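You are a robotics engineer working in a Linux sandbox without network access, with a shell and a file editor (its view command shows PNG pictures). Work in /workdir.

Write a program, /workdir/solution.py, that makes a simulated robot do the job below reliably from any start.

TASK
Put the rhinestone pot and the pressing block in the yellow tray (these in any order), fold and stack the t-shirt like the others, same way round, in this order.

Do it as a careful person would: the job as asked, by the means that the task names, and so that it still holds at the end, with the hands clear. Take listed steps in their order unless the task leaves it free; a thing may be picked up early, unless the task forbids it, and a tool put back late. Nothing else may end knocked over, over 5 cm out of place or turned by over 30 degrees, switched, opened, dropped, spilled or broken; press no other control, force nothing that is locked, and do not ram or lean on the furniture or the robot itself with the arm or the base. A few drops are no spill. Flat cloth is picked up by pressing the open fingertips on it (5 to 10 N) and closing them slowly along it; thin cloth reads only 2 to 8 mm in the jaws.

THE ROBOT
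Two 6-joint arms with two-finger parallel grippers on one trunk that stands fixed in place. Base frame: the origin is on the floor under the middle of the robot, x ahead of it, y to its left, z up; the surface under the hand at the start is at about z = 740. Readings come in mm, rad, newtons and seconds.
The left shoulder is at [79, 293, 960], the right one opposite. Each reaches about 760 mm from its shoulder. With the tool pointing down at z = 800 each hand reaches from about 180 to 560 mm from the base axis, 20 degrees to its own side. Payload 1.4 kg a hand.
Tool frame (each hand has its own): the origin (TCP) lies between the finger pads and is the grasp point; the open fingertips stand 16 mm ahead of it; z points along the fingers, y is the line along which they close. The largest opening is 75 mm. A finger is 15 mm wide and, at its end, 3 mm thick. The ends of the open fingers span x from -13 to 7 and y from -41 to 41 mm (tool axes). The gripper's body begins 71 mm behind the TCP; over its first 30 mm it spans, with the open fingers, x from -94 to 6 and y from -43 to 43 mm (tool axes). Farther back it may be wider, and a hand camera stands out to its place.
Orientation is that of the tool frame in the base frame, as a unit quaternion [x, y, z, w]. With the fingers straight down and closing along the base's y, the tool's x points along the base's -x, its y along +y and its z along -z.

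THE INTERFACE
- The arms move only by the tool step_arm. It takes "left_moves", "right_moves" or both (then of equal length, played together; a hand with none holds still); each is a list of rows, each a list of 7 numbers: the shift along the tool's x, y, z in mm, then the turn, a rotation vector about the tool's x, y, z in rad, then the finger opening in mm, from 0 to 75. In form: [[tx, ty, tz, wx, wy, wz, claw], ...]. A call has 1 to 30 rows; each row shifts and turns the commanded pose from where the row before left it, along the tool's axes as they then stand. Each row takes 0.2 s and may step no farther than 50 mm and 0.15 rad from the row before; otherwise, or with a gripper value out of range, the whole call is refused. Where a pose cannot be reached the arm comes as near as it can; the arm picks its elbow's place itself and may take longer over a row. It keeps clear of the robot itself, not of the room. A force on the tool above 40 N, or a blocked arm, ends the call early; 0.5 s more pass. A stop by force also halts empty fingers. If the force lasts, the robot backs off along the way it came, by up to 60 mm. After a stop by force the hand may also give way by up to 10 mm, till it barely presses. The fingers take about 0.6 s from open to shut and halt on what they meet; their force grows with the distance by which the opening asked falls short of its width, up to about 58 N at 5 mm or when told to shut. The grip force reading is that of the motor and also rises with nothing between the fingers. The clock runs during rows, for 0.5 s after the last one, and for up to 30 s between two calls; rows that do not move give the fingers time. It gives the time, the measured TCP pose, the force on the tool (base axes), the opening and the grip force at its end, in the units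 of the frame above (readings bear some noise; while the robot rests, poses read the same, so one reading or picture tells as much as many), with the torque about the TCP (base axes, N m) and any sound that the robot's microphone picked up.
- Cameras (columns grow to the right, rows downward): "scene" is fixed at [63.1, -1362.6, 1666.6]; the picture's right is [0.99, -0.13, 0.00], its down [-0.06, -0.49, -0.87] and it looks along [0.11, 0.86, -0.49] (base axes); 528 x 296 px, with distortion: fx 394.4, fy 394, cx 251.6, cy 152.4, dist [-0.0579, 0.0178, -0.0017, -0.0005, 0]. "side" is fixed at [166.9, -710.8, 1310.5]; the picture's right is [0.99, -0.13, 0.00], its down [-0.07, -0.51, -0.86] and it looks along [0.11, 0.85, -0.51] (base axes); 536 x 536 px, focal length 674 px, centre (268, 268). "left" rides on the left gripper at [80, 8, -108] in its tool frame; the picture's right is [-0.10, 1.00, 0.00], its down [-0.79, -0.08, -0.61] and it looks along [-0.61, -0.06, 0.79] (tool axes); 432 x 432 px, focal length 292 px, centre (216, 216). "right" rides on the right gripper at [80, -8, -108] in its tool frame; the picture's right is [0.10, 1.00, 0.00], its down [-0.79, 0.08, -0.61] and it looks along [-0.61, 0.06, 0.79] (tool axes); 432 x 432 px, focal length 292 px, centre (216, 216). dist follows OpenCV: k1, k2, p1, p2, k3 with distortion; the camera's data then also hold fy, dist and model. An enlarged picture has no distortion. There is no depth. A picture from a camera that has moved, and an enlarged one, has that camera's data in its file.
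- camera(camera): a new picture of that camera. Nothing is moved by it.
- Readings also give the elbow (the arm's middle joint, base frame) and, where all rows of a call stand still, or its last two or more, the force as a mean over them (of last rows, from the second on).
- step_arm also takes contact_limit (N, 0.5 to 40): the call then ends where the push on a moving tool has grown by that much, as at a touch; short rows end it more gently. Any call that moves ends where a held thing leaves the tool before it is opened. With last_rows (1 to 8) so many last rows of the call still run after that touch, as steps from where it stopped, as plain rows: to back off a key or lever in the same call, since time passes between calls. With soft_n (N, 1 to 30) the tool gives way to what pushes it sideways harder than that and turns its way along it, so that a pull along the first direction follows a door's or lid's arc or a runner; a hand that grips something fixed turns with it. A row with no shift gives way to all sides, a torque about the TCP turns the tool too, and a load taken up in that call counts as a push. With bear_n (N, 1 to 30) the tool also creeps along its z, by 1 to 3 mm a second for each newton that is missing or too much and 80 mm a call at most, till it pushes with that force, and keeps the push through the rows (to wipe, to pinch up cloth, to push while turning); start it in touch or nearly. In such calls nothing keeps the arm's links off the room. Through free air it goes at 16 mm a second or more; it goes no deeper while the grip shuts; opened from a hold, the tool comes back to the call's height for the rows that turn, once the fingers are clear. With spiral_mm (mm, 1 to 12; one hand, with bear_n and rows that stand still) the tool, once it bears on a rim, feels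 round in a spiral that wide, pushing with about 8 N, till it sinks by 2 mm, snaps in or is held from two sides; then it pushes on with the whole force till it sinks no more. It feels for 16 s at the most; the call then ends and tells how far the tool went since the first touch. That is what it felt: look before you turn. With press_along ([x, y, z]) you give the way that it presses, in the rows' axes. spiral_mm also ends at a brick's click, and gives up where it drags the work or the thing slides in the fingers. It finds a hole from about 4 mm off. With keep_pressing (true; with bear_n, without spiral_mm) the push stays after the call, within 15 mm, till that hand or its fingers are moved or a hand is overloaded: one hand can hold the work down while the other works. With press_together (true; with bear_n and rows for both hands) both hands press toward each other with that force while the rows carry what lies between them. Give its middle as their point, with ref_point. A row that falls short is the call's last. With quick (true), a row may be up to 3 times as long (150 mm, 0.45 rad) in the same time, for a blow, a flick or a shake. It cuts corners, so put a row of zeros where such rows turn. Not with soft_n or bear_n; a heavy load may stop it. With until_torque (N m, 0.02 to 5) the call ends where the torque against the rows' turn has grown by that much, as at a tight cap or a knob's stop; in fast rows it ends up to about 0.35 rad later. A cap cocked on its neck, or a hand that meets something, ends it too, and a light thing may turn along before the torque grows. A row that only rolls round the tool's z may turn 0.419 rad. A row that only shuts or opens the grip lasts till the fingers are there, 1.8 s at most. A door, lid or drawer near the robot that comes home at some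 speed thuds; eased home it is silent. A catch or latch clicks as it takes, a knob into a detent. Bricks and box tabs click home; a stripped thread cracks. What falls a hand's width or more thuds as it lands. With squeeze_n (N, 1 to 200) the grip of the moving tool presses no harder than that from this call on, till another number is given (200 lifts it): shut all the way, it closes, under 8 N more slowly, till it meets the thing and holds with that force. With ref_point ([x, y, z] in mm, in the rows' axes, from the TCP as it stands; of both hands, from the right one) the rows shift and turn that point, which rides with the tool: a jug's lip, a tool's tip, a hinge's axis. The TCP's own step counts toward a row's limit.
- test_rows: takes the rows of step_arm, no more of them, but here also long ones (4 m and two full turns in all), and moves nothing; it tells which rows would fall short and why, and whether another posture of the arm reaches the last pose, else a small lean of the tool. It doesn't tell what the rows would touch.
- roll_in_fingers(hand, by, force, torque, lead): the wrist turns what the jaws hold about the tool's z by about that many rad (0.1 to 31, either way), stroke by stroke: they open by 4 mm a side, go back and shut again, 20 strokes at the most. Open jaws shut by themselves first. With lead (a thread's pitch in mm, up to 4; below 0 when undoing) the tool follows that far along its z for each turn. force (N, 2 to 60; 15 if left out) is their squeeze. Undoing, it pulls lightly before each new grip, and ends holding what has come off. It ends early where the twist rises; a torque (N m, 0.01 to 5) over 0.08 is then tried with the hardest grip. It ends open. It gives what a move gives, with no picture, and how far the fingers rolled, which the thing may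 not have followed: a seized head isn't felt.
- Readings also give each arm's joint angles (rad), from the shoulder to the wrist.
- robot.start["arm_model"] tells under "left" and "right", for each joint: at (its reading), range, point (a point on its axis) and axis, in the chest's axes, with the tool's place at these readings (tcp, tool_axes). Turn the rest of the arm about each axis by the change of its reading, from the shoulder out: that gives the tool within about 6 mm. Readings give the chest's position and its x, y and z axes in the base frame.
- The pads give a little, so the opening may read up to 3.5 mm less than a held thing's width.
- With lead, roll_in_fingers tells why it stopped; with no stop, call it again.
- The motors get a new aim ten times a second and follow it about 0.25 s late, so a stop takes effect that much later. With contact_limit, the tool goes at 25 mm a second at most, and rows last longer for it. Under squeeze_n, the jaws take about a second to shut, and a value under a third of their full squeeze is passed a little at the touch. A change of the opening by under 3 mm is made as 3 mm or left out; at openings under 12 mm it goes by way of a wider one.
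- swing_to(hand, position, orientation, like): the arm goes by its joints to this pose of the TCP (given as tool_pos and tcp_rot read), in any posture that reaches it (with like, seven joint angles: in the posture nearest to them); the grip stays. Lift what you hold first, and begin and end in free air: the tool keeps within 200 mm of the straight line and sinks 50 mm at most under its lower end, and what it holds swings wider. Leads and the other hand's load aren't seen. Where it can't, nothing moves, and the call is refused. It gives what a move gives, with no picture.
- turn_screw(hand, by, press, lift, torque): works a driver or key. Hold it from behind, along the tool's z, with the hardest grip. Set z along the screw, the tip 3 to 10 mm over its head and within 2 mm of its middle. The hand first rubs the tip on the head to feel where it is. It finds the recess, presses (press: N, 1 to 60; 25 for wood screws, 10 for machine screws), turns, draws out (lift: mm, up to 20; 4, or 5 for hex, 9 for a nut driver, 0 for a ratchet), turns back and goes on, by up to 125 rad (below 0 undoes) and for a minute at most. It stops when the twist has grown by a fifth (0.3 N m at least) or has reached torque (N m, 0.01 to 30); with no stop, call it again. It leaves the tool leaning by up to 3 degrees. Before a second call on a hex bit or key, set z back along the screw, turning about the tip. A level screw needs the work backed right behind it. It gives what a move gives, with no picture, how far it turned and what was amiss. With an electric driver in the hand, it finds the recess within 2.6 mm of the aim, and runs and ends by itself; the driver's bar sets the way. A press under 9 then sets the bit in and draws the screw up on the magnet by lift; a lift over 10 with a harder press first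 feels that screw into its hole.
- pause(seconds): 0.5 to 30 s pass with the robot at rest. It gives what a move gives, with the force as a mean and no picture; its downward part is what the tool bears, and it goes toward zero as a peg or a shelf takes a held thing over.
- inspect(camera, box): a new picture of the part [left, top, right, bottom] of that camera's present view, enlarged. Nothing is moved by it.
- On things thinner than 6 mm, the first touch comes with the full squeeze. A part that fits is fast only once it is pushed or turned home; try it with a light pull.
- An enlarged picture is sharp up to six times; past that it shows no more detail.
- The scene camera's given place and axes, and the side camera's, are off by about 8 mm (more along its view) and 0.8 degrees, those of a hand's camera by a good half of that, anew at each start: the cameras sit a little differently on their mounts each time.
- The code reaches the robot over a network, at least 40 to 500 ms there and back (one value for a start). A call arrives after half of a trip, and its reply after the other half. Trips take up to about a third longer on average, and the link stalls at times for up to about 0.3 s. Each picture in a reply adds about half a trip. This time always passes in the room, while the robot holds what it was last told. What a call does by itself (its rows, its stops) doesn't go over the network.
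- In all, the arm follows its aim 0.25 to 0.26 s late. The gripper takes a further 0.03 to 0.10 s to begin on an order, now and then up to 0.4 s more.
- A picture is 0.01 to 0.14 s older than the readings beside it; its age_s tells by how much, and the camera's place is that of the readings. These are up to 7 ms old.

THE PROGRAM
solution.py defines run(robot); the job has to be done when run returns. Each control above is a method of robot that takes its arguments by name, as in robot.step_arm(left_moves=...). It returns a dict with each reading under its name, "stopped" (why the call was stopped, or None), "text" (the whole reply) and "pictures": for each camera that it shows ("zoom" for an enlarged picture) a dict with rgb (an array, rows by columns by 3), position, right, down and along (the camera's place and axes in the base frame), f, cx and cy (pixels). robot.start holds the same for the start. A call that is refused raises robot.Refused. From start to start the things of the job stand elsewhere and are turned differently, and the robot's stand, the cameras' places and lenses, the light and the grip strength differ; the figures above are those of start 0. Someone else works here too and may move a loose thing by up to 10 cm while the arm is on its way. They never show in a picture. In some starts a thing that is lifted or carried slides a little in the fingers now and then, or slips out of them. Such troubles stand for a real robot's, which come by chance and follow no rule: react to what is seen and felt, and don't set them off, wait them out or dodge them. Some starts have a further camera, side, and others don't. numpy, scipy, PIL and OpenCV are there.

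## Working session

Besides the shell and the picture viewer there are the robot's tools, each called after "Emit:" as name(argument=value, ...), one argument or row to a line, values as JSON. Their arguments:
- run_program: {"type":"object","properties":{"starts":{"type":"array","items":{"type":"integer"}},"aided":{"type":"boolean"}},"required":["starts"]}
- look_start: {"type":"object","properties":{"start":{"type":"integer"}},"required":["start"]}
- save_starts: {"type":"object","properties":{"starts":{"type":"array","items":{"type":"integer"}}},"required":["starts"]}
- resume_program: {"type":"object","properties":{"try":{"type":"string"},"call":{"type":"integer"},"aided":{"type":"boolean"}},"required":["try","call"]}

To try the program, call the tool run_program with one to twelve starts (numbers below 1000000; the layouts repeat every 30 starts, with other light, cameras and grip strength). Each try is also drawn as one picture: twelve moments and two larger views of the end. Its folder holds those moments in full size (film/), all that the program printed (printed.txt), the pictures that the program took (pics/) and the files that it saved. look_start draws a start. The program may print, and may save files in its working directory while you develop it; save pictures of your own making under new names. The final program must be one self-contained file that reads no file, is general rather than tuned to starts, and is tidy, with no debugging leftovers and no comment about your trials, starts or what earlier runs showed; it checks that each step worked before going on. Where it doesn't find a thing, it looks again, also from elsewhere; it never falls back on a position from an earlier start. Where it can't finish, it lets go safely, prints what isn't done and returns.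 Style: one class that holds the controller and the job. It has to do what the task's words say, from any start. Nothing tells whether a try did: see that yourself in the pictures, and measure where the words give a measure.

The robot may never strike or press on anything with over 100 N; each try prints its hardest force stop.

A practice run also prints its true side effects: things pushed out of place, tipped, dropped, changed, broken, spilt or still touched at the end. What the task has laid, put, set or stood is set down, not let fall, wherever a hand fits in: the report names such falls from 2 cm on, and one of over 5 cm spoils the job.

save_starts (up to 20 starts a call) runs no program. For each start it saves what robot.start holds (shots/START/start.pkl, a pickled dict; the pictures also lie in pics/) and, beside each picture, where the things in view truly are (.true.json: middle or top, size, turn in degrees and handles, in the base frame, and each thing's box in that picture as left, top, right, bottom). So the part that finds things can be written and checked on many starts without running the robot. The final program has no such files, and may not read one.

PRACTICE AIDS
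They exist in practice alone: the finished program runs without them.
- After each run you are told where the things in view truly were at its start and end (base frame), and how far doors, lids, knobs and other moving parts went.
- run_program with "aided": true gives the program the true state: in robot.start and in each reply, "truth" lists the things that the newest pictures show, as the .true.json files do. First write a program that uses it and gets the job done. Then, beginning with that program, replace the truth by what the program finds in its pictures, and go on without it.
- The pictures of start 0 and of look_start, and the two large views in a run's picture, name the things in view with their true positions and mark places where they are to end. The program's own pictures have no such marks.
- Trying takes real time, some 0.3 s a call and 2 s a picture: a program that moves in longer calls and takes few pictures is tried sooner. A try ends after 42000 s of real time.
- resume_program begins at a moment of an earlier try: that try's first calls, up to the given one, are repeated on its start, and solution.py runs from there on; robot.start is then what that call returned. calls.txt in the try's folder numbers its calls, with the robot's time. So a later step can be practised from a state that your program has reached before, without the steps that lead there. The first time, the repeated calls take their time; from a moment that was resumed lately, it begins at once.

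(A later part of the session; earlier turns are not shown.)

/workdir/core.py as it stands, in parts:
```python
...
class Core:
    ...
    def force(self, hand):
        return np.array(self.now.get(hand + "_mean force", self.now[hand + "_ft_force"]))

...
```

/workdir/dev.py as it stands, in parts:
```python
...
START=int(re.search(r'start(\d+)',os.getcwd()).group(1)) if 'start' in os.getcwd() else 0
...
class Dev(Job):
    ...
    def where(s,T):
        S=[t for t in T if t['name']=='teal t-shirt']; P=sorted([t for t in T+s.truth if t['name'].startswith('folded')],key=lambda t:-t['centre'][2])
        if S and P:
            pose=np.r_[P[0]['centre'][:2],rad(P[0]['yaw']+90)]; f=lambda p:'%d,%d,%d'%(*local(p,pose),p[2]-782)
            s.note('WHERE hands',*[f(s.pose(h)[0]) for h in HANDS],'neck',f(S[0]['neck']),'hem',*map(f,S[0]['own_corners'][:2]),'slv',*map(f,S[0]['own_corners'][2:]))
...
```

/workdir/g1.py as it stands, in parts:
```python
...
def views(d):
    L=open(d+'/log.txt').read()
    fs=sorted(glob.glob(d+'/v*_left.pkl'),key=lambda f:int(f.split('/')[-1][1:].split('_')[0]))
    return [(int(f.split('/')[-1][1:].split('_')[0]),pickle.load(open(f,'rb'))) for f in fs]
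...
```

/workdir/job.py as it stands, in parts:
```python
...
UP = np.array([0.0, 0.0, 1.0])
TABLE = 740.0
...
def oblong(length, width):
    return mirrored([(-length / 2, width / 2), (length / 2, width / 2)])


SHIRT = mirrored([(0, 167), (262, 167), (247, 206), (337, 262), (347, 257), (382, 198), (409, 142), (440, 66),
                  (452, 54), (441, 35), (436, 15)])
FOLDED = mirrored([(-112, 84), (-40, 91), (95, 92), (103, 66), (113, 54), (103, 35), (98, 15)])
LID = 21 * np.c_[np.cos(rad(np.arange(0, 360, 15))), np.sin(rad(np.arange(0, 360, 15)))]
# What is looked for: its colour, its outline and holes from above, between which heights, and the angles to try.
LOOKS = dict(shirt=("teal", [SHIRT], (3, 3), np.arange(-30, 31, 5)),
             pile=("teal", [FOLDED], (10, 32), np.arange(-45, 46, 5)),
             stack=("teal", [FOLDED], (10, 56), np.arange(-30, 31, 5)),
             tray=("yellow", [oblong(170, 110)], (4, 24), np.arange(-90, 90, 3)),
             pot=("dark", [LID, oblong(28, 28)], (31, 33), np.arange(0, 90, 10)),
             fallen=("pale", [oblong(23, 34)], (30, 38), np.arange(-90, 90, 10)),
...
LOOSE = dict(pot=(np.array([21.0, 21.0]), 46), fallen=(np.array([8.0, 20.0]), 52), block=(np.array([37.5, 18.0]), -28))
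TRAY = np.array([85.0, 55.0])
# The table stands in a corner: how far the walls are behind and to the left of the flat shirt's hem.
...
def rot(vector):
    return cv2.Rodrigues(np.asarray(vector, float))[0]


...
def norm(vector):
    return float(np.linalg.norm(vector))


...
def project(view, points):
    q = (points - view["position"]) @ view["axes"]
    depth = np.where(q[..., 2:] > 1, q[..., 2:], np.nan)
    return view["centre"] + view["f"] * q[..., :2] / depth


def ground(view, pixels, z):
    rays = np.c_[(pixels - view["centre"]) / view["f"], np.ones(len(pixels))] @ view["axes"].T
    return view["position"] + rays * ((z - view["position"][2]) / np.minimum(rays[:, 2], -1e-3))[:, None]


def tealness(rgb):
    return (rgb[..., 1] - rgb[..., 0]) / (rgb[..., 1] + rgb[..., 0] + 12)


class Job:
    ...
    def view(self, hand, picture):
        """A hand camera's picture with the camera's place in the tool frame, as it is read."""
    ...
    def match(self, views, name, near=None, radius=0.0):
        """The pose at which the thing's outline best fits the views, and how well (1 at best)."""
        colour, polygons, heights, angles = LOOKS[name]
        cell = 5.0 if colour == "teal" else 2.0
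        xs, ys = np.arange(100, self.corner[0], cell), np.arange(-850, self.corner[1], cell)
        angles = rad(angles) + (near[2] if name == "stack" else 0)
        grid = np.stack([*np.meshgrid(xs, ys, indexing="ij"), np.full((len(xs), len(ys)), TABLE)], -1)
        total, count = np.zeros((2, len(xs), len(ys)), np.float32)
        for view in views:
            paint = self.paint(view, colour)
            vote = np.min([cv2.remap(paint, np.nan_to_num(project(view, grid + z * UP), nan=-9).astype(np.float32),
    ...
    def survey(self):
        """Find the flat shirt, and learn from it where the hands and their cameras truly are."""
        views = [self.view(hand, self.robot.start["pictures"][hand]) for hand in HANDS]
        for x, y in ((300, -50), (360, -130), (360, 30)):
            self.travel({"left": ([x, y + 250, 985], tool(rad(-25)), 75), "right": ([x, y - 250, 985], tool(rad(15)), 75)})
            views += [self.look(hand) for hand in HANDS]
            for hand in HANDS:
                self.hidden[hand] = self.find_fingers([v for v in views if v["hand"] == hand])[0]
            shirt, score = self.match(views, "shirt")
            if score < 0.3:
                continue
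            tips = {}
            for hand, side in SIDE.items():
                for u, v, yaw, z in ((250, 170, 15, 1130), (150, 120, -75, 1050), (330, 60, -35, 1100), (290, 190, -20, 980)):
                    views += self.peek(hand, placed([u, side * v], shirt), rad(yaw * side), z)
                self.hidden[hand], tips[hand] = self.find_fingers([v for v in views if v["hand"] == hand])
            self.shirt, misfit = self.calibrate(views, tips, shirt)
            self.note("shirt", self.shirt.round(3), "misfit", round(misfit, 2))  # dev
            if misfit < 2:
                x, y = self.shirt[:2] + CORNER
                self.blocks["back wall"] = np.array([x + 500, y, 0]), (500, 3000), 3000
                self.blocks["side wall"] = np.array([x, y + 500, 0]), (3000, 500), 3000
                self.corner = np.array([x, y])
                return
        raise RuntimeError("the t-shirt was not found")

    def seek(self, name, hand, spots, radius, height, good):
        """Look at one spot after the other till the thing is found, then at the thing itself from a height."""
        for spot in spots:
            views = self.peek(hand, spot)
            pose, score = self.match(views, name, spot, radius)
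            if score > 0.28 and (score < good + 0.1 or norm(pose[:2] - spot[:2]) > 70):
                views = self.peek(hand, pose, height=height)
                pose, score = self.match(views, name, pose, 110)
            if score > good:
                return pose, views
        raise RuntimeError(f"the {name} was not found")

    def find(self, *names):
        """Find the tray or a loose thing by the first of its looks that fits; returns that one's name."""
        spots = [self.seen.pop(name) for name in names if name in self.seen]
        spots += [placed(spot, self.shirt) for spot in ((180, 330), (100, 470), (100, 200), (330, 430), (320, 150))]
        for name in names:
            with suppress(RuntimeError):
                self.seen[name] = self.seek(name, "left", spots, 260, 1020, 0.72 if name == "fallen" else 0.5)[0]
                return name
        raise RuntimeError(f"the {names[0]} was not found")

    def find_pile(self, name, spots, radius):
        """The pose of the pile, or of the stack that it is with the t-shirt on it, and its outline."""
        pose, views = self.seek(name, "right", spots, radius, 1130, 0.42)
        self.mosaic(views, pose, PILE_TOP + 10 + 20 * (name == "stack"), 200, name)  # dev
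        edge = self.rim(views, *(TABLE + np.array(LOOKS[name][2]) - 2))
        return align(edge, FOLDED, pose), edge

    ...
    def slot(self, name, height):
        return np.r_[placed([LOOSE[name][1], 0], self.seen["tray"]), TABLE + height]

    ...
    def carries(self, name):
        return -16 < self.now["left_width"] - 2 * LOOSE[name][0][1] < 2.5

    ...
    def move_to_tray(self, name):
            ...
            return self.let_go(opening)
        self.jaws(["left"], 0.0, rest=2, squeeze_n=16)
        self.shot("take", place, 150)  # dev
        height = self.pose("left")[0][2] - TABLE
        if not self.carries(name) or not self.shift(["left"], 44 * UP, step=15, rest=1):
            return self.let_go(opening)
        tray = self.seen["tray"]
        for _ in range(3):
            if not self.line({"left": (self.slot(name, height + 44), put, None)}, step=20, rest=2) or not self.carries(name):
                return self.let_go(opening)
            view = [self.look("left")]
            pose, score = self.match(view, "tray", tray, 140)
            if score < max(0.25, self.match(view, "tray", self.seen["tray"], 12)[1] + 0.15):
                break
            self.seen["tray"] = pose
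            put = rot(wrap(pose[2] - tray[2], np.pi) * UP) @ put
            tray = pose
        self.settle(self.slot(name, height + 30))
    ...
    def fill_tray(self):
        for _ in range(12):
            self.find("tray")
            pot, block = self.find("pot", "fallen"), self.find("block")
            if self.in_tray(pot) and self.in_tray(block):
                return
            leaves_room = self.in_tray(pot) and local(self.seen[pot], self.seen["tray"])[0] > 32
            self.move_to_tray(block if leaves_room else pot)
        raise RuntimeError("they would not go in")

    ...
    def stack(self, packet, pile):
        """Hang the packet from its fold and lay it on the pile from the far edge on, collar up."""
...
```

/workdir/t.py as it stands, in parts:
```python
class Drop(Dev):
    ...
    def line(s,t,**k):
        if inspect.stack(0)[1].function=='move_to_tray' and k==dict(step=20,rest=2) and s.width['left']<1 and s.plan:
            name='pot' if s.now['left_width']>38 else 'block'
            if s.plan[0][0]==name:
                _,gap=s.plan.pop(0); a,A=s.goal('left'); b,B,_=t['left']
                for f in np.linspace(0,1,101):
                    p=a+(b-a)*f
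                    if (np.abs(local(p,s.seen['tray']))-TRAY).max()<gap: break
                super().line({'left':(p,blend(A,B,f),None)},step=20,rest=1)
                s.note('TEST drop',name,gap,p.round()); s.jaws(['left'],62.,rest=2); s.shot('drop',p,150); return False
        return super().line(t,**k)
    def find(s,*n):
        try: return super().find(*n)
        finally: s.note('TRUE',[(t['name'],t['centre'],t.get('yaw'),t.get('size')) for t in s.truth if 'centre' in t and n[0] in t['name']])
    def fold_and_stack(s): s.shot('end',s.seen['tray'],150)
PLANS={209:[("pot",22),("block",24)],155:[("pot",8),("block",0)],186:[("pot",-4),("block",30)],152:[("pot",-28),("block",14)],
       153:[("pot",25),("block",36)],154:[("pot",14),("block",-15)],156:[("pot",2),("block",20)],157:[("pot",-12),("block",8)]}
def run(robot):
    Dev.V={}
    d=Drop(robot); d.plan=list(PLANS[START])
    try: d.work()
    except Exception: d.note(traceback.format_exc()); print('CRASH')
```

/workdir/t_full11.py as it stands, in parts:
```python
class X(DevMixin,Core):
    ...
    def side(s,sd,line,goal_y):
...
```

View /workdir/runs/034_start154/film.png

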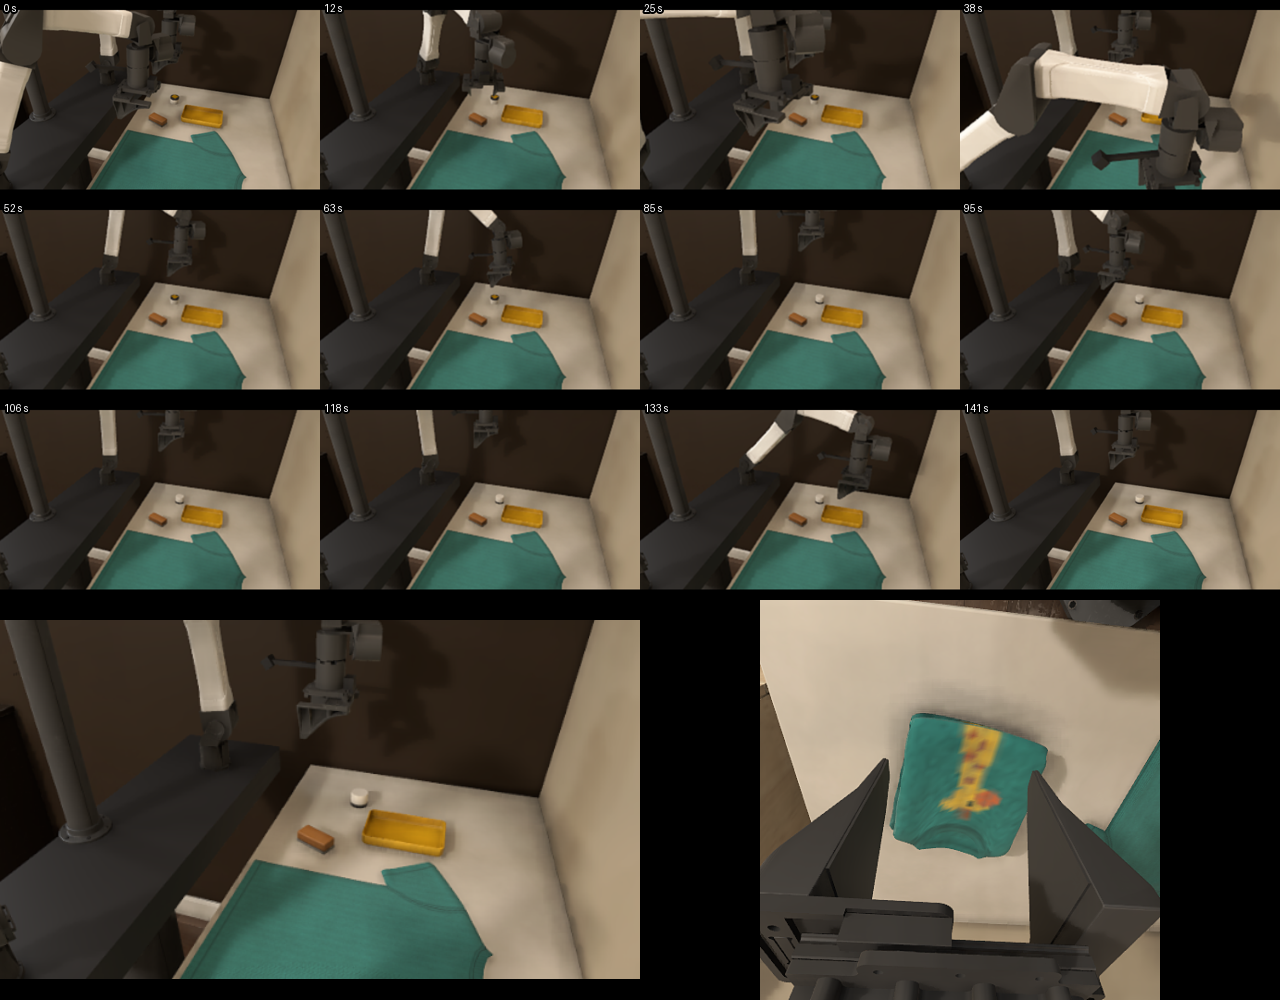

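```bash
cd /workdir && cat > g3.py <<'E'
import sys,pickle,glob,numpy as np,job
from job import *
from g1 import views
class K(Job):
    def paint(s,view,colour):
        if not isinstance(colour,float): return super().paint(view,colour)
        rgb, seen = view["rgb"], ~s.hidden[view["hand"]]
        r=rgb.max(-1); shade=r/(cv2.morphologyEx(r,cv2.MORPH_CLOSE,np.ones((25,25)))+1)
        return (np.where(tealness(rgb)>.1,-1,np.clip((colour-shade)/.1,-1,1))*seen).astype(np.float32)
J=K.__new__(K); J.note=lambda *a:None; J.corner=np.array([880.,520.])
A=np.arange(-90,90,10)
job.LOOKS.update(a=(.45,[oblong(8,32)],(34,38),A),b=(.52,[oblong(8,32)],(34,38),A),c=(.38,[oblong(8,32)],(34,38),A),
  t=("brown",[oblong(75,19)],(24,36),np.arange(-90,90,5)),u=("brown",[oblong(75,19)],(32,36),np.arange(-90,90,5)))
names=sys.argv[1].split(','); thing='pressing block' if 't' in names else 'rhinestone pot'
for d,n0 in [('034_start209',41),('034_start152',10)] if 't' in names else [('034_start154',20),('034_start155',20),('034_start156',20),('034_start186',20),('034_start186',66),('028_start166',20)]:
    print(d)
    for n,v in [x for x in views('runs/'+d) if x[0]>n0][:12 if 't' in names else 6]:
        J.hidden={'left':v['hidden']}; v=dict(v,rgb=cv2.GaussianBlur(v['rgb'].astype(np.float32),(0,0),.8))
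        T=[t for t in v['truth'] if t['name']==thing and 'centre' in t]
        mid=ground(v,np.array([[216.,130.]]),740)[0]
        out=f"  {n} "+(f"y{T[0]['yaw']} t{T[0].get('tilt')}" if T else 'none')
        for k in names:
            p,s=J.match([v],k,mid,260); out+=f" | {k} {s:.2f} d{norm(p[:2]-T[0]['centre'][:2]) if T else -1:.0f} {np.degrees(p[2]):.0f}"
            if T and 't' not in names: out+=f" ({J.match([v],k,np.array(T[0]['centre']),25)[1]:.2f})"
        print(out)
E
timeout 560 python g3.py a,b,c; python g3.py t,u,block
```

```text
034_start154
  21 none | a 0.37 d-1 -90 | b 0.61 d-1 -90 | c 0.27 d-1 -30
  22 none | a 0.27 d-1 50 | b 0.44 d-1 -40 | c 0.27 d-1 50
  23 none | a 0.31 d-1 50 | b 0.52 d-1 -90 | c 0.30 d-1 80
  24 none | a 0.32 d-1 -90 | b 0.58 d-1 -90 | c 0.28 d-1 -90
  25 none | a 0.38 d-1 -20 | b 0.58 d-1 -20 | c 0.27 d-1 50
  26 none | a 0.36 d-1 50 | b 0.61 d-1 -90 | c 0.30 d-1 80
034_start155
  21 y83.0 t88 | a 0.63 d11 0 (0.63) | b 0.72 d12 10 (0.72) | c 0.46 d11 0 (0.46)
  22 y83.0 t88 | a 0.57 d256 -90 (0.56) | b 0.76 d64 -40 (0.64) | c 0.57 d256 -90 (0.41)
  23 y83.0 t88 | a 0.69 d9 0 (0.69) | b 0.72 d62 -40 (0.71) | c 0.57 d9 0 (0.57)
  24 y83.0 t88 | a 0.61 d11 0 (0.61) | b 0.69 d11 0 (0.69) | c 0.45 d11 0 (0.45)
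  25 y83.0 t88 | a 0.67 d7 10 (0.67) | b 0.70 d7 10 (0.70) | c 0.55 d7 10 (0.55)
  26 y83.0 t88 | a 0.63 d88 -40 (0.60) | b 0.78 d88 -40 (0.65) | c 0.48 d18 20 (0.48)
034_start156
  21 y-173.0 t88 | a 0.49 d36 -80 (0.38) | b 0.58 d37 -80 (0.48) | c 0.36 d36 -80 (0.27)
  22 y-173.0 t88 | a 0.57 d234 -80 (0.30) | b 0.75 d234 -80 (0.43) | c 0.35 d40 -90 (0.16)
  23 y-173.0 t88 | a 0.41 d237 -80 (0.10) | b 0.56 d237 -80 (0.10) | c 0.31 d354 0 (0.10)
  24 y-173.0 t88 | a 0.40 d40 -70 (0.27) | b 0.52 d41 -70 (0.27) | c 0.27 d252 -90 (0.27)
  25 y-173.0 t88 | a 0.46 d26 80 (0.45) | b 0.60 d28 80 (0.58) | c 0.30 d87 -90 (0.25)
  26 y-173.0 t88 | a 0.61 d43 -90 (0.25) | b 0.72 d43 -90 (0.36) | c 0.41 d44 -80 (0.12)
034_start186
  21 y158.0 t88 | a 0.59 d27 80 (0.55) | b 0.65 d29 80 (0.60) | c 0.50 d27 80 (0.48)
  22 y158.0 t88 | a 0.65 d182 -80 (0.38) | b 0.82 d182 -80 (0.48) | c 0.38 d182 -80 (0.30)
  23 y158.0 t88 | a 0.65 d15 70 (0.65) | b 0.70 d13 70 (0.70) | c 0.56 d15 70 (0.56)
  24 y158.0 t88 | a 0.59 d25 80 (0.57) | b 0.66 d29 80 (0.62) | c 0.48 d25 80 (0.46)
  25 y158.0 t88 | a 0.67 d11 70 (0.67) | b 0.72 d11 70 (0.72) | c 0.59 d15 70 (0.59)
  26 y158.0 t88 | a 0.61 d186 -80 (0.20) | b 0.77 d186 -80 (0.20) | c 0.38 d186 -80 (0.20)
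034_start186
  67 y-160.0 t88 | a 0.41 d23 -90 (0.41) | b 0.57 d23 -90 (0.57) | c 0.27 d189 30 (0.22)
  68 y-160.0 t88 | a 0.53 d23 -70 (0.53) | b 0.59 d21 -70 (0.59) | c 0.40 d21 -80 (0.40)
  69 y-160.0 t88 | a 0.47 d27 -90 (0.43) | b 0.60 d27 -90 (0.53) | c 0.30 d98 -90 (0.29)
  70 y-160.0 t88 | a 0.30 d26 -90 (0.30) | b 0.40 d22 -80 (0.40) | c 0.26 d162 -50 (0.19)
  71 y-160.0 t88 | a 0.52 d26 -90 (0.51) | b 0.62 d25 -90 (0.62) | c 0.34 d23 40 (0.34)
  72 y-160.0 t88 | a 0.34 d28 -80 (0.33) | b 0.45 d26 -80 (0.44) | c 0.28 d77 -50 (0.19)
028_start166
  21 y1.0 t88 | a 0.55 d18 80 (0.55) | b 0.62 d332 -50 (0.61) | c 0.45 d16 -90 (0.45)
  22 y1.0 t88 | a 0.67 d18 -90 (0.67) | b 0.72 d18 -90 (0.72) | c 0.56 d18 -90 (0.56)
  23 y1.0 t88 | a 0.61 d14 -90 (0.61) | b 0.69 d17 -90 (0.69) | c 0.49 d12 -80 (0.49)
  24 y1.0 t88 | a 0.67 d17 -90 (0.67) | b 0.73 d17 -90 (0.73) | c 0.55 d14 -90 (0.55)
  25 y1.0 t88 | a 0.53 d13 80 (0.53) | b 0.70 d156 -90 (0.61) | c 0.41 d15 80 (0.41)
  26 y1.0 t88 | a 0.68 d17 -90 (0.68) | b 0.72 d17 -90 (0.72) | c 0.57 d15 -90 (0.57)
034_start209
  42 y-56.0 t90 | t 0.74 d10 -55 | u 0.84 d10 -55 | block 0.39 d15 -40
  43 y-56.0 t90 | t 0.57 d6 -55 | u 0.63 d6 -55 | block 0.30 d4 -50
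  44 y-56.0 t90 | t 0.55 d10 -55 | u 0.75 d9 -55 | block 0.39 d233 0
  45 y-56.0 t90 | t 0.37 d341 -90 | u 0.48 d7 -65 | block 0.38 d341 10
  46 y-56.0 t90 | t 0.72 d7 -55 | u 0.84 d7 -55 | block 0.38 d13 -40
  47 y-56.0 t90 | t 0.80 d8 -55 | u 0.86 d6 -55 | block 0.48 d19 -60
  48 y-56.0 t90 | t 0.66 d11 -55 | u 0.73 d8 -55 | block 0.36 d15 -60
  49 y-56.0 t90 | t 0.83 d6 -55 | u 0.88 d6 -55 | block 0.46 d8 -60
  50 y-56.0 t90 | t 0.54 d13 -65 | u 0.77 d10 -55 | block 0.28 d323 -25
  51 y-56.0 t90 | t 0.68 d6 -55 | u 0.71 d6 -55 | block 0.37 d303 0
  52 y-56.0 t90 | t 0.80 d8 -55 | u 0.88 d6 -55 | block 0.45 d16 -60
  53 y-56.0 t90 | t 0.30 d10 -40 | u 0.41 d12 -65 | block 0.25 d400 15
034_start152
  11 y147.0 t0 | t 0.58 d15 -40 | u 0.60 d16 -40 | block 0.88 d12 -35
  12 y147.0 t0 | t 0.28 d322 0 | u 0.28 d313 5 | block 0.28 d291 -45
  13 y147.0 t0 | t 0.58 d13 -40 | u 0.60 d15 -40 | block 0.88 d10 -35
  14 y147.0 t0 | t 0.57 d17 -30 | u 0.57 d21 -35 | block 0.75 d10 -35
  15 y147.0 t0 | t 0.58 d15 -40 | u 0.60 d16 -40 | block 0.89 d10 -35
  16 y147.0 t0 | t 0.57 d14 -40 | u 0.57 d22 -35 | block 0.90 d12 -35
  17 y147.0 t0 | t 0.44 d383 0 | u 0.47 d368 0 | block 0.46 d421 0
  18 y147.0 t0 | t 0.45 d377 0 | u 0.43 d359 0 | block 0.43 d421 0
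  21 y147.0 t0 | t 0.36 d11 -60 | u 0.37 d9 -60 | block 0.39 d12 -30
  22 y147.0 t0 | t 0.60 d16 -40 | u 0.59 d18 -30 | block 0.87 d8 -30
  23 y147.0 t0 | t 0.28 d299 -15 | u 0.39 d452 5 | block 0.28 d316 -45
  24 y147.0 t0 | t 0.58 d15 -40 | u 0.58 d17 -35 | block 0.89 d12 -35
```

```bash
cd /workdir && cat > g4.py <<'E'
import sys,pickle,glob,time,numpy as np,job
from job import *
from g1 import views
RING=np.c_[LID[::2]/21,np.zeros(12)]
def tipped(s,view,near,radius):
    dark,pale=s.paint(view,'dark'),s.paint(view,'pale')
    steps=np.arange(-radius,radius+1,3.)
    grid=np.stack(np.meshgrid(near[0]+steps,near[1]+steps,[TABLE]),-1).reshape(-1,1,3)
    sight=view['position']-grid; sight/=np.linalg.norm(sight,axis=-1,keepdims=True)
    def band(r,z,n=None): return np.c_[r*RING+z*UP,RING if n is None else 0*RING+n*UP]
    parts=[(dark,np.r_[band(21,10),band(21,14),band(19,16.5,1)],1),(pale,np.r_[band(20,-11),band(20,-4),band(20,2),band(11,-16.5,-1)],1),(-dark,band(28,12),0)]
    best=(-1,)
    for angle,tilt in [(a,90) for a in range(0,360,15)]+[(0,180)]:
        axes=rot(rad(angle)*UP)@rot([0,rad(tilt),0]); sc=[]
        for paint,marks,solid in parts:
            facing=(sight*(marks[:,3:]@axes.T)).sum(-1)
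            w=np.maximum(0,facing-.2 if solid else .5-abs(facing))
            px=np.nan_to_num(project(view,grid+marks[:,:3]@axes.T+(22 if tilt==90 else 18)*UP),nan=-9).astype(np.float32)
            sc.append((cv2.remap(paint,px,None,cv2.INTER_LINEAR)*w).sum(1)/(w.sum(1)+.1))
        score=np.min(sc,0)*.5+np.mean(sc,0)*.5; k=score.argmax()
        if score[k]>best[0]: best=score[k],grid[k,0,:2],angle,tilt,[round(float(x[k]),1) for x in sc]
    return best
if __name__=='__main__':
  J=Job.__new__(Job)
  for d,n0,c in [('034_start154',20,(378,405)),('034_start155',20,0),('034_start156',20,0),('034_start186',20,0),('034_start186',66,0),('034_start186',77,0),('028_start166',20,0),('034_start209',41,0),('034_start153',10,0)]:
    print(d)
    for n,v in [x for x in views('runs/'+d) if x[0]>n0][:6]:
        J.hidden={'left':v['hidden']}; v=dict(v,rgb=cv2.GaussianBlur(v['rgb'].astype(np.float32),(0,0),.8))
        T=[t for t in v['truth'] if t['name']=='rhinestone pot' and 'centre' in t]
        c0=np.array(T[0]['centre'][:2] if T else c if c else (450,200)); mid=ground(v,np.array([[216.,130.]]),740)[0]
        t=time.time(); a=tipped(J,v,c0,30); b=tipped(J,v,mid,190)
        print(f"  {n} t{T[0].get('tilt') if T else None} near {a[0]:.2f} d{norm(a[1]-c0):.0f} {a[2:]} | wide {b[0]:.2f} d{norm(b[1]-c0):.0f} {b[2:]} {time.time()-t:.0f}s")
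E
timeout 560 python g4.py
```

```text
034_start154
  21 tNone near 0.63 d23 (0, 180, [0.5, 1.0, 0.7]) | wide 0.65 d149 (105, 90, [0.6, 0.7, 0.7]) 5s
  22 tNone near 0.57 d28 (0, 180, [0.5, 1.0, 0.6]) | wide 0.80 d228 (90, 90, [0.8, 1.0, 0.7]) 5s
  23 tNone near 0.90 d26 (0, 180, [0.9, 1.0, 0.9]) | wide 0.90 d26 (0, 180, [0.9, 1.0, 0.9]) 5s
  24 tNone near 0.59 d28 (0, 180, [0.4, 1.0, 0.9]) | wide 0.74 d149 (75, 90, [0.7, 0.8, 0.9]) 4s
  25 tNone near 0.63 d28 (300, 90, [0.5, 1.0, 0.8]) | wide 0.88 d185 (330, 90, [0.8, 1.0, 0.9]) 5s
  26 tNone near 0.89 d26 (0, 180, [0.9, 1.0, 0.9]) | wide 0.85 d23 (0, 180, [0.9, 1.0, 0.8]) 5s
034_start155
  21 t88 near 0.85 d23 (0, 180, [0.9, 0.9, 0.8]) | wide 0.84 d6 (180, 90, [0.8, 1.0, 0.8]) 5s
  22 t88 near 0.86 d6 (180, 90, [0.8, 1.0, 0.9]) | wide 0.90 d97 (330, 90, [0.9, 1.0, 0.9]) 5s
  23 t88 near 0.90 d4 (180, 90, [0.9, 1.0, 0.9]) | wide 0.91 d61 (315, 90, [0.9, 1.0, 0.9]) 5s
  24 t88 near 0.84 d3 (180, 90, [0.8, 1.0, 0.8]) | wide 0.88 d95 (330, 90, [0.8, 1.0, 0.9]) 5s
  25 t88 near 0.85 d4 (180, 90, [0.8, 1.0, 0.8]) | wide 0.91 d62 (315, 90, [0.9, 1.0, 0.9]) 5s
  26 t88 near 0.85 d9 (180, 90, [0.8, 1.0, 0.8]) | wide 0.91 d92 (330, 90, [0.9, 1.0, 0.9]) 5s
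034_start156
  21 t88 near 0.92 d15 (90, 90, [0.9, 1.0, 0.9]) | wide 0.91 d34 (270, 90, [0.9, 1.0, 0.9]) 6s
  22 t88 near 0.92 d17 (90, 90, [0.9, 1.0, 0.9]) | wide 0.92 d16 (90, 90, [1.0, 1.0, 0.9]) 5s
  23 t88 near 0.21 d40 (300, 90, [-0.0, 0.9, 0.5]) | wide 0.69 d225 (270, 90, [0.6, 1.0, 0.9]) 6s
  24 t88 near 0.59 d24 (105, 90, [0.5, 0.5, 0.9]) | wide 0.79 d43 (285, 90, [0.8, 1.0, 0.8]) 5s
  25 t88 near 0.92 d11 (90, 90, [1.0, 1.0, 0.9]) | wide 0.93 d12 (90, 90, [1.0, 1.0, 0.9]) 5s
  26 t88 near 0.91 d19 (90, 90, [0.9, 1.0, 0.9]) | wide 0.92 d40 (270, 90, [0.9, 1.0, 0.9]) 5s
034_start186
  21 t88 near 0.79 d13 (255, 90, [1.0, 0.7, 0.9]) | wide 0.79 d12 (255, 90, [1.0, 0.7, 0.9]) 5s
  22 t88 near 0.74 d11 (240, 90, [0.9, 0.7, 0.9]) | wide 0.92 d179 (285, 90, [0.9, 1.0, 0.9]) 5s
  23 t88 near 0.81 d11 (255, 90, [1.0, 0.7, 0.9]) | wide 0.79 d11 (255, 90, [0.9, 0.7, 0.9]) 5s
  24 t88 near 0.78 d13 (255, 90, [1.0, 0.7, 0.9]) | wide 0.78 d13 (255, 90, [1.0, 0.7, 0.9]) 5s
  25 t88 near 0.81 d11 (255, 90, [1.0, 0.8, 0.9]) | wide 0.81 d11 (255, 90, [0.9, 0.7, 0.9]) 5s
  26 t88 near 0.35 d34 (105, 90, [0.3, 0.2, 0.9]) | wide 0.87 d182 (285, 90, [0.8, 1.0, 0.9]) 5s
034_start186
  67 t88 near 0.79 d8 (240, 90, [0.8, 0.8, 0.9]) | wide 0.80 d275 (75, 90, [0.8, 1.0, 0.8]) 5s
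  68 t88 near 0.82 d11 (285, 90, [0.8, 0.9, 0.8]) | wide 0.82 d10 (285, 90, [0.9, 1.0, 0.8]) 5s
  69 t88 near 0.85 d4 (285, 90, [0.8, 1.0, 0.9]) | wide 0.89 d4 (285, 90, [0.9, 0.9, 0.9]) 4s
  70 t88 near 0.73 d9 (270, 90, [0.8, 0.9, 0.7]) | wide 0.73 d9 (285, 90, [0.9, 1.0, 0.6]) 5s
  71 t88 near 0.92 d7 (285, 90, [0.9, 1.0, 0.9]) | wide 0.90 d6 (285, 90, [0.9, 1.0, 0.9]) 4s
  72 t88 near 0.70 d11 (285, 90, [0.9, 1.0, 0.6]) | wide 0.71 d11 (270, 90, [0.7, 0.8, 0.8]) 5s
034_start186
  78 t88 near 0.54 d6 (30, 90, [0.5, 1.0, 0.5]) | wide 0.70 d50 (90, 90, [0.8, 0.7, 0.7]) 5s
  79 t88 near 0.66 d11 (0, 90, [0.6, 1.0, 0.6]) | wide 0.71 d13 (0, 90, [0.7, 0.9, 0.7]) 5s
  80 t88 near 0.56 d11 (15, 90, [0.8, 1.0, 0.4]) | wide 0.68 d227 (285, 90, [0.5, 1.0, 0.9]) 5s
  81 t88 near 0.52 d7 (345, 90, [0.5, 0.9, 0.5]) | wide 0.64 d227 (285, 90, [0.5, 1.0, 0.9]) 5s
  82 t88 near 0.33 d22 (90, 90, [0.6, 0.1, 0.9]) | wide 0.84 d153 (300, 90, [0.8, 1.0, 0.8]) 5s
  83 t88 near 0.55 d9 (345, 90, [0.5, 0.9, 0.5]) | wide 0.66 d231 (300, 90, [0.5, 1.0, 0.9]) 6s
028_start166
  21 t88 near 0.79 d7 (255, 90, [0.9, 0.8, 0.8]) | wide 0.83 d326 (75, 90, [0.8, 1.0, 0.9]) 5s
  22 t88 near 0.92 d12 (270, 90, [1.0, 0.9, 0.9]) | wide 0.92 d14 (270, 90, [1.0, 1.0, 0.9]) 6s
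  23 t88 near 0.83 d12 (270, 90, [0.9, 0.8, 0.8]) | wide 0.80 d14 (270, 90, [0.8, 1.0, 0.8]) 5s
  24 t88 near 0.90 d12 (270, 90, [1.0, 0.9, 0.9]) | wide 0.92 d14 (270, 90, [1.0, 0.9, 0.9]) 5s
  25 t88 near 0.79 d9 (270, 90, [0.9, 0.9, 0.7]) | wide 0.83 d242 (75, 90, [1.0, 0.9, 0.8]) 5s
  26 t88 near 0.91 d12 (270, 90, [1.0, 0.9, 0.9]) | wide 0.93 d14 (270, 90, [1.0, 1.0, 0.9]) 5s
034_start209
  42 t0 near 0.36 d30 (165, 90, [0.5, 0.5, 0.3]) | wide 0.67 d108 (105, 90, [0.6, 0.9, 0.9]) 6s
  43 t0 near 0.54 d27 (180, 90, [0.6, 0.9, 0.4]) | wide 0.83 d56 (90, 90, [0.8, 0.9, 0.8]) 5s
  44 t0 near 0.29 d31 (150, 90, [0.2, 0.3, 0.7]) | wide 0.55 d211 (300, 90, [0.3, 1.0, 0.9]) 5s
  45 t0 near 0.11 d19 (315, 90, [0.0, 0.2, 0.4]) | wide 0.87 d414 (75, 90, [0.8, 1.0, 0.9]) 4s
  46 t0 near 0.66 d30 (180, 90, [0.6, 0.8, 0.6]) | wide 0.71 d60 (90, 90, [0.8, 0.9, 0.7]) 5s
  47 t0 near 0.61 d30 (180, 90, [0.5, 0.9, 0.7]) | wide 0.71 d57 (90, 90, [0.7, 0.7, 0.9]) 5s
034_start153
  11 t0 near 0.64 d30 (225, 90, [0.6, 1.0, 0.6]) | wide 0.82 d53 (345, 90, [0.8, 1.0, 0.9]) 5s
  12 t0 near 0.27 d24 (0, 180, [0.0, 1.0, 0.6]) | wide 0.66 d173 (90, 90, [0.7, 0.7, 0.6]) 5s
  13 t0 near 0.60 d30 (225, 90, [0.5, 0.9, 0.7]) | wide 0.78 d50 (330, 90, [0.7, 1.0, 0.9]) 5s
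  14 t0 near 0.62 d30 (225, 90, [0.6, 0.9, 0.6]) | wide 0.81 d52 (345, 90, [0.7, 1.0, 0.9]) 4s
  15 t0 near 0.60 d4 (150, 90, [0.5, 0.9, 0.9]) | wide 0.85 d53 (0, 90, [0.8, 1.0, 0.9]) 5s
  16 t0 near 0.61 d23 (75, 90, [0.4, 1.0, 0.9]) | wide 0.78 d50 (0, 90, [0.7, 0.9, 0.9]) 5s
```

```bash
cd /workdir && python - <<'E'
s=open('job.py').read()
a=s.index("# What is looked for:"); b=s.index("TRAY = np.array(")
s=s[:a]+'''# What is looked for: its colour, its outline and holes from above, between which heights, the angles to try,
# and how well it has to fit. "fallen" is the pot on its side in the tray, "toppled" the block on its side.
LOOKS = dict(shirt=("teal", [SHIRT], (3, 3), np.arange(-30, 31, 5), 0.3),
             pile=("teal", [FOLDED], (10, 32), np.arange(-45, 46, 5), 0.42),
             stack=("teal", [FOLDED], (10, 56), np.arange(-30, 31, 5), 0.42),
             tray=("yellow", [oblong(170, 110)], (4, 24), np.arange(-90, 90, 3), 0.5),
             pot=("dark", [LID, oblong(28, 28)], (31, 33), np.arange(0, 90, 10), 0.5),
             fallen=("pale", [oblong(23, 34)], (30, 38), np.arange(-90, 90, 10), 0.64),
             block=("brown", [oblong(75, 36)], (9, 26), np.arange(-90, 90, 5), 0.55),
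             toppled=("brown", [oblong(75, 19)], (32, 36), np.arange(-90, 90, 5), 0.65))
# What goes in the tray: half length and half width, and its place along the tray.
LOOSE = dict(pot=(np.array([21.0, 21.0]), 46), fallen=(np.array([8.0, 20.0]), 52),
             block=(np.array([37.5, 18.0]), -28), toppled=(np.array([37.5, 14.0]), -28))
'''+s[b:]
s=s.replace("colour, polygons, heights, angles = LOOKS[name]","colour, polygons, heights, angles, _ = LOOKS[name]")
s=s.replace("            if score < 0.3:\n                continue","            if score < LOOKS[\"shirt\"][4]:\n                continue")
s=s.replace('''    def seek(self, name, hand, spots, radius, height, good):
        """Look at one spot after the other till the thing is found, then at the thing itself from a height."""
''','''    def seek(self, name, hand, spots, radius, height):
        """Look at one spot after the other till the thing is found, then at the thing itself from a height."""
        good = LOOKS[name][4]
''')
s=s.replace('self.seek(name, "left", spots, 260, 1020, 0.72 if name == "fallen" else 0.5)[0]','self.seek(name, "left", spots, 260, 1020)[0]')
s=s.replace('self.seek(name, "right", spots, radius, 1130, 0.42)','self.seek(name, "right", spots, radius, 1130)')
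s=s.replace('self.find("pot", "fallen"), self.find("block")','self.find("pot", "fallen"), self.find("block", "toppled")')
s=s.replace('''            if not self.line({"left": (self.slot(name, height + 44), put, None)}, step=20, rest=2) or not self.carries(name):
''','''            if not self.line({"left": (self.slot(name, height + 44), put, None)}, step=36, rest=2) or not self.carries(name):
''')
open('job.py','w').write(s)
t=open('t.py').read()
t=t.replace("k==dict(step=20,rest=2)","k==dict(step=36,rest=2)")
t=t.replace("    def fold_and_stack(s)","""    force=set()
    def plan_grip(s,name,opening):
        a,b,room=super().plan_grip(name,opening)
        if name in s.force: s.force.discard(name); room=0
        return a,b,room
    def fold_and_stack(s)""")
a=t.index('PLANS='); b=t.index('def run')
t=t[:a]+"""PLANS={209:([("pot",22),("block",24)],''),155:([("block",0)],'pot'),186:([("pot",-4),("block",22)],''),152:([("pot",-36),("block",-10)],''),
 153:([("pot",23),("block",20)],'pot block'),154:([("block",8)],'block'),156:([("pot",24),("block",22)],'pot block'),157:([("pot",-30),("block",28)],'')}
"""+t[b:].replace("d.plan=list(PLANS[START])","d.plan=list(PLANS[START][0]); d.force=set(PLANS[START][1].split())")
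open('t.py','w').write(t)
E
cp t.py old/t_drop.py; cat job.py dev.py t.py > solution.py; python -c "import solution"; grep -h 'match block' runs/02[4-9]_*/log.txt | awk '{printf "%.1f\n",$NF}' | sort -n | uniq -c
```

```text
      1 0.3
      2 0.4
      2 0.5
      2 0.6
      3 0.7
    131 0.8
    306 0.9
```

Emit:
run_program(
  starts=[209,155,186,152,153,154,156,157],
  aided=true,
)

```text
start 209: the program ran to its end; ended at 308 s after 175 calls; force stops 0; side effects: press block was dropped, not set down; pressing block was let fall 7 cm into its place; picture: runs/035_start209/film.png
truly, at the start (base frame, mm): rhinestone pot middle [546.0, 283.0, 756.0], turned -20.0 degrees; yellow tray top [587.0, 168.0, 744.0], turned -90.0 degrees; pressing block middle [375.0, 134.0, 753.0], turned -12.0 degrees; teal t-shirt middle [543.0, -170.0, 742.0], its own corners (two of the hem, then the upper outer ends) [[312.0, -337.0, 742.0], [312.0, -4.0, 742.0], [658.0, 82.0, 743.0], [658.0, -422.0, 743.0]], the middle of its top edge [746.0, -170.0, 742.0], 100% lying open; yellow tray middle [587.0, 168.0, 752.0], turned -90.0 degrees
truly, at the end (base frame, mm): 
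Not done: putting the pot and the block in the tray; folding and stacking the t-shirt (the block was not found).

start 155: the program ran to its end; ended at 244 s after 126 calls; force stops 0; side effects: none; picture: runs/035_start155/film.png
truly, at the start (base frame, mm): rhinestone pot middle [334.0, 239.0, 756.0], turned 15.0 degrees; yellow tray top [537.0, 218.0, 744.0], turned -90.0 degrees; pressing block middle [370.0, 146.0, 753.0], turned -131.0 degrees; teal t-shirt middle [493.0, -120.0, 742.0], its own corners (two of the hem, then the upper outer ends) [[262.0, -287.0, 742.0], [262.0, 46.0, 742.0], [608.0, 132.0, 743.0], [608.0, -372.0, 743.0]], the middle of its top edge [696.0, -120.0, 742.0], 100% lying open; yellow tray middle [537.0, 218.0, 752.0], turned -90.0 degrees
truly, at the end (base frame, mm): rhinestone pot middle [587.0, 220.0, 760.0], turned 13.0 degrees; yellow tray top [537.0, 218.0, 744.0], turned -90.0 degrees; pressing block middle [496.0, 219.0, 757.0], turned 180.0 degrees; teal t-shirt middle [493.0, -120.0, 742.0], its own corners (two of the hem, then the upper outer ends) [[262.0, -287.0, 742.0], [262.0, 46.0, 742.0], [608.0, 132.0, 743.0], [608.0, -372.0, 743.0]], the middle of its top edge [696.0, -120.0, 742.0], 100% lying open; folded teal t-shirt middle [439.0, -488.0, 771.0], turned -94.0 degrees; folded teal t-shirt middle [448.0, -500.0, 750.0], turned -97.0 degrees; yellow tray middle [537.0, 218.0, 752.0], turned -90.0 degrees

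start 186: the program ran to its end; ended at 428 s after 254 calls; force stops 0; side effects: pressing block was let fall 4 cm into its place; picture: runs/035_start186/film.png
truly, at the start (base frame, mm): rhinestone pot middle [507.0, 419.0, 756.0], turned -152.0 degrees; yellow tray top [587.0, 268.0, 744.0], turned -90.0 degrees; pressing block middle [425.0, 195.0, 753.0], turned -82.0 degrees; teal t-shirt middle [543.0, -70.0, 742.0], its own corners (two of the hem, then the upper outer ends) [[312.0, -237.0, 742.0], [312.0, 96.0, 742.0], [658.0, 182.0, 743.0], [658.0, -322.0, 743.0]], the middle of its top edge [746.0, -70.0, 742.0], 100% lying open; yellow tray middle [587.0, 268.0, 752.0], turned -90.0 degrees
truly, at the end (base frame, mm): rhinestone pot middle [635.0, 270.0, 765.0], turned 88.0 degrees; yellow tray top [588.0, 268.0, 744.0], turned -90.0 degrees; pressing block middle [447.0, 213.0, 758.0], turned -85.0 degrees; teal t-shirt middle [543.0, -70.0, 742.0], its own corners (two of the hem, then the upper outer ends) [[312.0, -237.0, 742.0], [312.0, 96.0, 742.0], [658.0, 182.0, 743.0], [658.0, -322.0, 743.0]], the middle of its top edge [746.0, -70.0, 742.0], 100% lying open; folded teal t-shirt middle [470.0, -454.0, 771.0], turned -66.0 degrees; folded teal t-shirt middle [483.0, -458.0, 750.0], turned -69.0 degrees; yellow tray middle [588.0, 268.0, 752.0], turned -90.0 degrees
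Not done: putting the pot and the block in the tray; folding and stacking the t-shirt (they would not go in).

start 152: the program ran to its end; ended at 198 s after 122 calls; force stops 0; side effects: press block was dropped, not set down; pressing block was let fall 6 cm into its place; picture: runs/035_start152/film.png
truly, at the start (base frame, mm): rhinestone pot middle [457.0, 309.0, 756.0], turned -174.0 degrees; yellow tray top [587.0, 218.0, 744.0], turned -90.0 degrees; pressing block middle [384.0, 151.0, 753.0], turned 147.0 degrees; teal t-shirt middle [543.0, -120.0, 742.0], its own corners (two of the hem, then the upper outer ends) [[312.0, -287.0, 742.0], [312.0, 46.0, 742.0], [658.0, 132.0, 743.0], [658.0, -372.0, 743.0]], the middle of its top edge [746.0, -120.0, 742.0], 100% lying open; yellow tray middle [587.0, 218.0, 752.0], turned -90.0 degrees
truly, at the end (base frame, mm): rhinestone pot middle [624.0, 220.0, 760.0], turned -117.0 degrees; yellow tray top [588.0, 218.0, 744.0], turned -90.0 degrees; pressing block middle [560.0, 224.0, 757.0], turned 173.0 degrees; teal t-shirt middle [543.0, -120.0, 742.0], its own corners (two of the hem, then the upper outer ends) [[312.0, -287.0, 742.0], [312.0, 46.0, 742.0], [658.0, 132.0, 743.0], [658.0, -372.0, 743.0]], the middle of its top edge [746.0, -120.0, 742.0], 100% lying open; folded teal t-shirt middle [494.0, -527.0, 771.0], turned -97.0 degrees; folded teal t-shirt middle [503.0, -542.0, 750.0], turned -100.0 degrees; yellow tray middle [588.0, 218.0, 752.0], turned -90.0 degrees

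start 153: the program ran to its end; ended at 160 s after 83 calls; force stops 0; side effects: none; picture: runs/035_start153/film.png
truly, at the start (base frame, mm): rhinestone pot middle [350.0, 287.0, 756.0], turned -122.0 degrees; yellow tray top [487.0, 318.0, 744.0], turned -90.0 degrees; pressing block middle [293.0, 425.0, 753.0], turned -49.0 degrees; teal t-shirt middle [443.0, -20.0, 742.0], its own corners (two of the hem, then the upper outer ends) [[212.0, -187.0, 742.0], [212.0, 146.0, 742.0], [558.0, 232.0, 743.0], [558.0, -272.0, 743.0]], the middle of its top edge [646.0, -20.0, 742.0], 100% lying open; yellow tray middle [487.0, 318.0, 752.0], turned -90.0 degrees
truly, at the end (base frame, mm): rhinestone pot middle [315.0, 290.0, 761.0], turned -94.0 degrees; yellow tray top [487.0, 318.0, 744.0], turned -90.0 degrees; pressing block middle [293.0, 425.0, 753.0], turned -49.0 degrees; teal t-shirt middle [443.0, -20.0, 742.0], its own corners (two of the hem, then the upper outer ends) [[212.0, -187.0, 742.0], [212.0, 146.0, 742.0], [558.0, 232.0, 743.0], [558.0, -272.0, 743.0]], the middle of its top edge [646.0, -20.0, 742.0], 100% lying open; yellow tray middle [487.0, 318.0, 752.0], turned -90.0 degrees; folded teal t-shirt middle [509.0, -414.0, 771.0], turned -96.0 degrees; folded teal t-shirt middle [518.0, -428.0, 750.0], turned -99.0 degrees
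Not done: putting the pot and the block in the tray; folding and stacking the t-shirt (the pot was not found).

start 154: the program ran to its end; ended at 203 s after 127 calls; force stops 0; side effects: none; picture: runs/035_start154/film.png
truly, at the start (base frame, mm): rhinestone pot middle [345.0, 410.0, 756.0], turned 151.0 degrees; yellow tray top [487.0, 318.0, 744.0], turned -90.0 degrees; pressing block middle [311.0, 236.0, 753.0], turned -24.0 degrees; teal t-shirt middle [443.0, -20.0, 742.0], its own corners (two of the hem, then the upper outer ends) [[212.0, -187.0, 742.0], [212.0, 146.0, 742.0], [558.0, 232.0, 743.0], [558.0, -272.0, 743.0]], the middle of its top edge [646.0, -20.0, 742.0], 100% lying open; yellow tray middle [487.0, 318.0, 752.0], turned -90.0 degrees
truly, at the end (base frame, mm): rhinestone pot middle [534.0, 318.0, 760.0], turned 151.0 degrees; yellow tray top [487.0, 318.0, 744.0], turned -90.0 degrees; pressing block middle [460.0, 323.0, 757.0], turned 0.0 degrees; teal t-shirt middle [443.0, -20.0, 742.0], its own corners (two of the hem, then the upper outer ends) [[212.0, -187.0, 742.0], [212.0, 146.0, 742.0], [558.0, 232.0, 743.0], [558.0, -272.0, 743.0]], the middle of its top edge [646.0, -20.0, 742.0], 100% lying open; folded teal t-shirt middle [416.0, -431.0, 771.0], turned -97.0 degrees; folded teal t-shirt middle [425.0, -446.0, 750.0], turned -100.0 degrees; yellow tray middle [487.0, 318.0, 752.0], turned -90.0 degrees

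start 156: the program ran to its end; ended at 315 s after 182 calls; force stops 0; side effects: none; picture: runs/035_start156/film.png
truly, at the start (base frame, mm): rhinestone pot middle [507.0, 419.0, 756.0], turned -152.0 degrees; yellow tray top [587.0, 268.0, 744.0], turned -90.0 degrees; pressing block middle [425.0, 195.0, 753.0], turned -82.0 degrees; teal t-shirt middle [543.0, -70.0, 742.0], its own corners (two of the hem, then the upper outer ends) [[312.0, -237.0, 742.0], [312.0, 96.0, 742.0], [658.0, 182.0, 743.0], [658.0, -322.0, 743.0]], the middle of its top edge [746.0, -70.0, 742.0], 100% lying open; yellow tray middle [587.0, 268.0, 752.0], turned -90.0 degrees
truly, at the end (base frame, mm): rhinestone pot middle [627.0, 272.0, 760.0], turned 116.0 degrees; yellow tray top [587.0, 268.0, 744.0], turned -90.0 degrees; pressing block middle [558.0, 275.0, 757.0], turned 3.0 degrees; teal t-shirt middle [543.0, -70.0, 742.0], its own corners (two of the hem, then the upper outer ends) [[312.0, -237.0, 742.0], [312.0, 96.0, 742.0], [658.0, 182.0, 743.0], [658.0, -322.0, 743.0]], the middle of its top edge [746.0, -70.0, 742.0], 100% lying open; folded teal t-shirt middle [470.0, -454.0, 771.0], turned -66.0 degrees; folded teal t-shirt middle [483.0, -458.0, 750.0], turned -69.0 degrees; yellow tray middle [587.0, 268.0, 752.0], turned -90.0 degrees

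start 157: the program ran to its end; ended at 218 s after 134 calls; force stops 0; side effects: none; picture: runs/035_start157/film.png
truly, at the start (base frame, mm): rhinestone pot middle [365.0, 263.0, 756.0], turned 100.0 degrees; yellow tray top [587.0, 168.0, 744.0], turned -90.0 degrees; pressing block middle [417.0, 172.0, 753.0], turned 12.0 degrees; teal t-shirt middle [543.0, -170.0, 742.0], its own corners (two of the hem, then the upper outer ends) [[312.0, -337.0, 742.0], [312.0, -4.0, 742.0], [658.0, 82.0, 743.0], [658.0, -422.0, 743.0]], the middle of its top edge [746.0, -170.0, 742.0], 100% lying open; yellow tray middle [587.0, 168.0, 752.0], turned -90.0 degrees
truly, at the end (base frame, mm): rhinestone pot middle [630.0, 175.0, 760.0], turned -172.0 degrees; yellow tray top [589.0, 167.0, 744.0], turned -90.0 degrees; pressing block middle [557.0, 165.0, 757.0], turned -1.0 degrees; teal t-shirt middle [543.0, -170.0, 742.0], its own corners (two of the hem, then the upper outer ends) [[312.0, -337.0, 742.0], [312.0, -4.0, 742.0], [658.0, 82.0, 743.0], [658.0, -422.0, 743.0]], the middle of its top edge [746.0, -170.0, 742.0], 100% lying open; folded teal t-shirt middle [474.0, -576.0, 771.0], turned -68.0 degrees; folded teal t-shirt middle [487.0, -578.0, 750.0], turned -71.0 degrees; yellow tray middle [589.0, 167.0, 752.0], turned -90.0 degrees
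```

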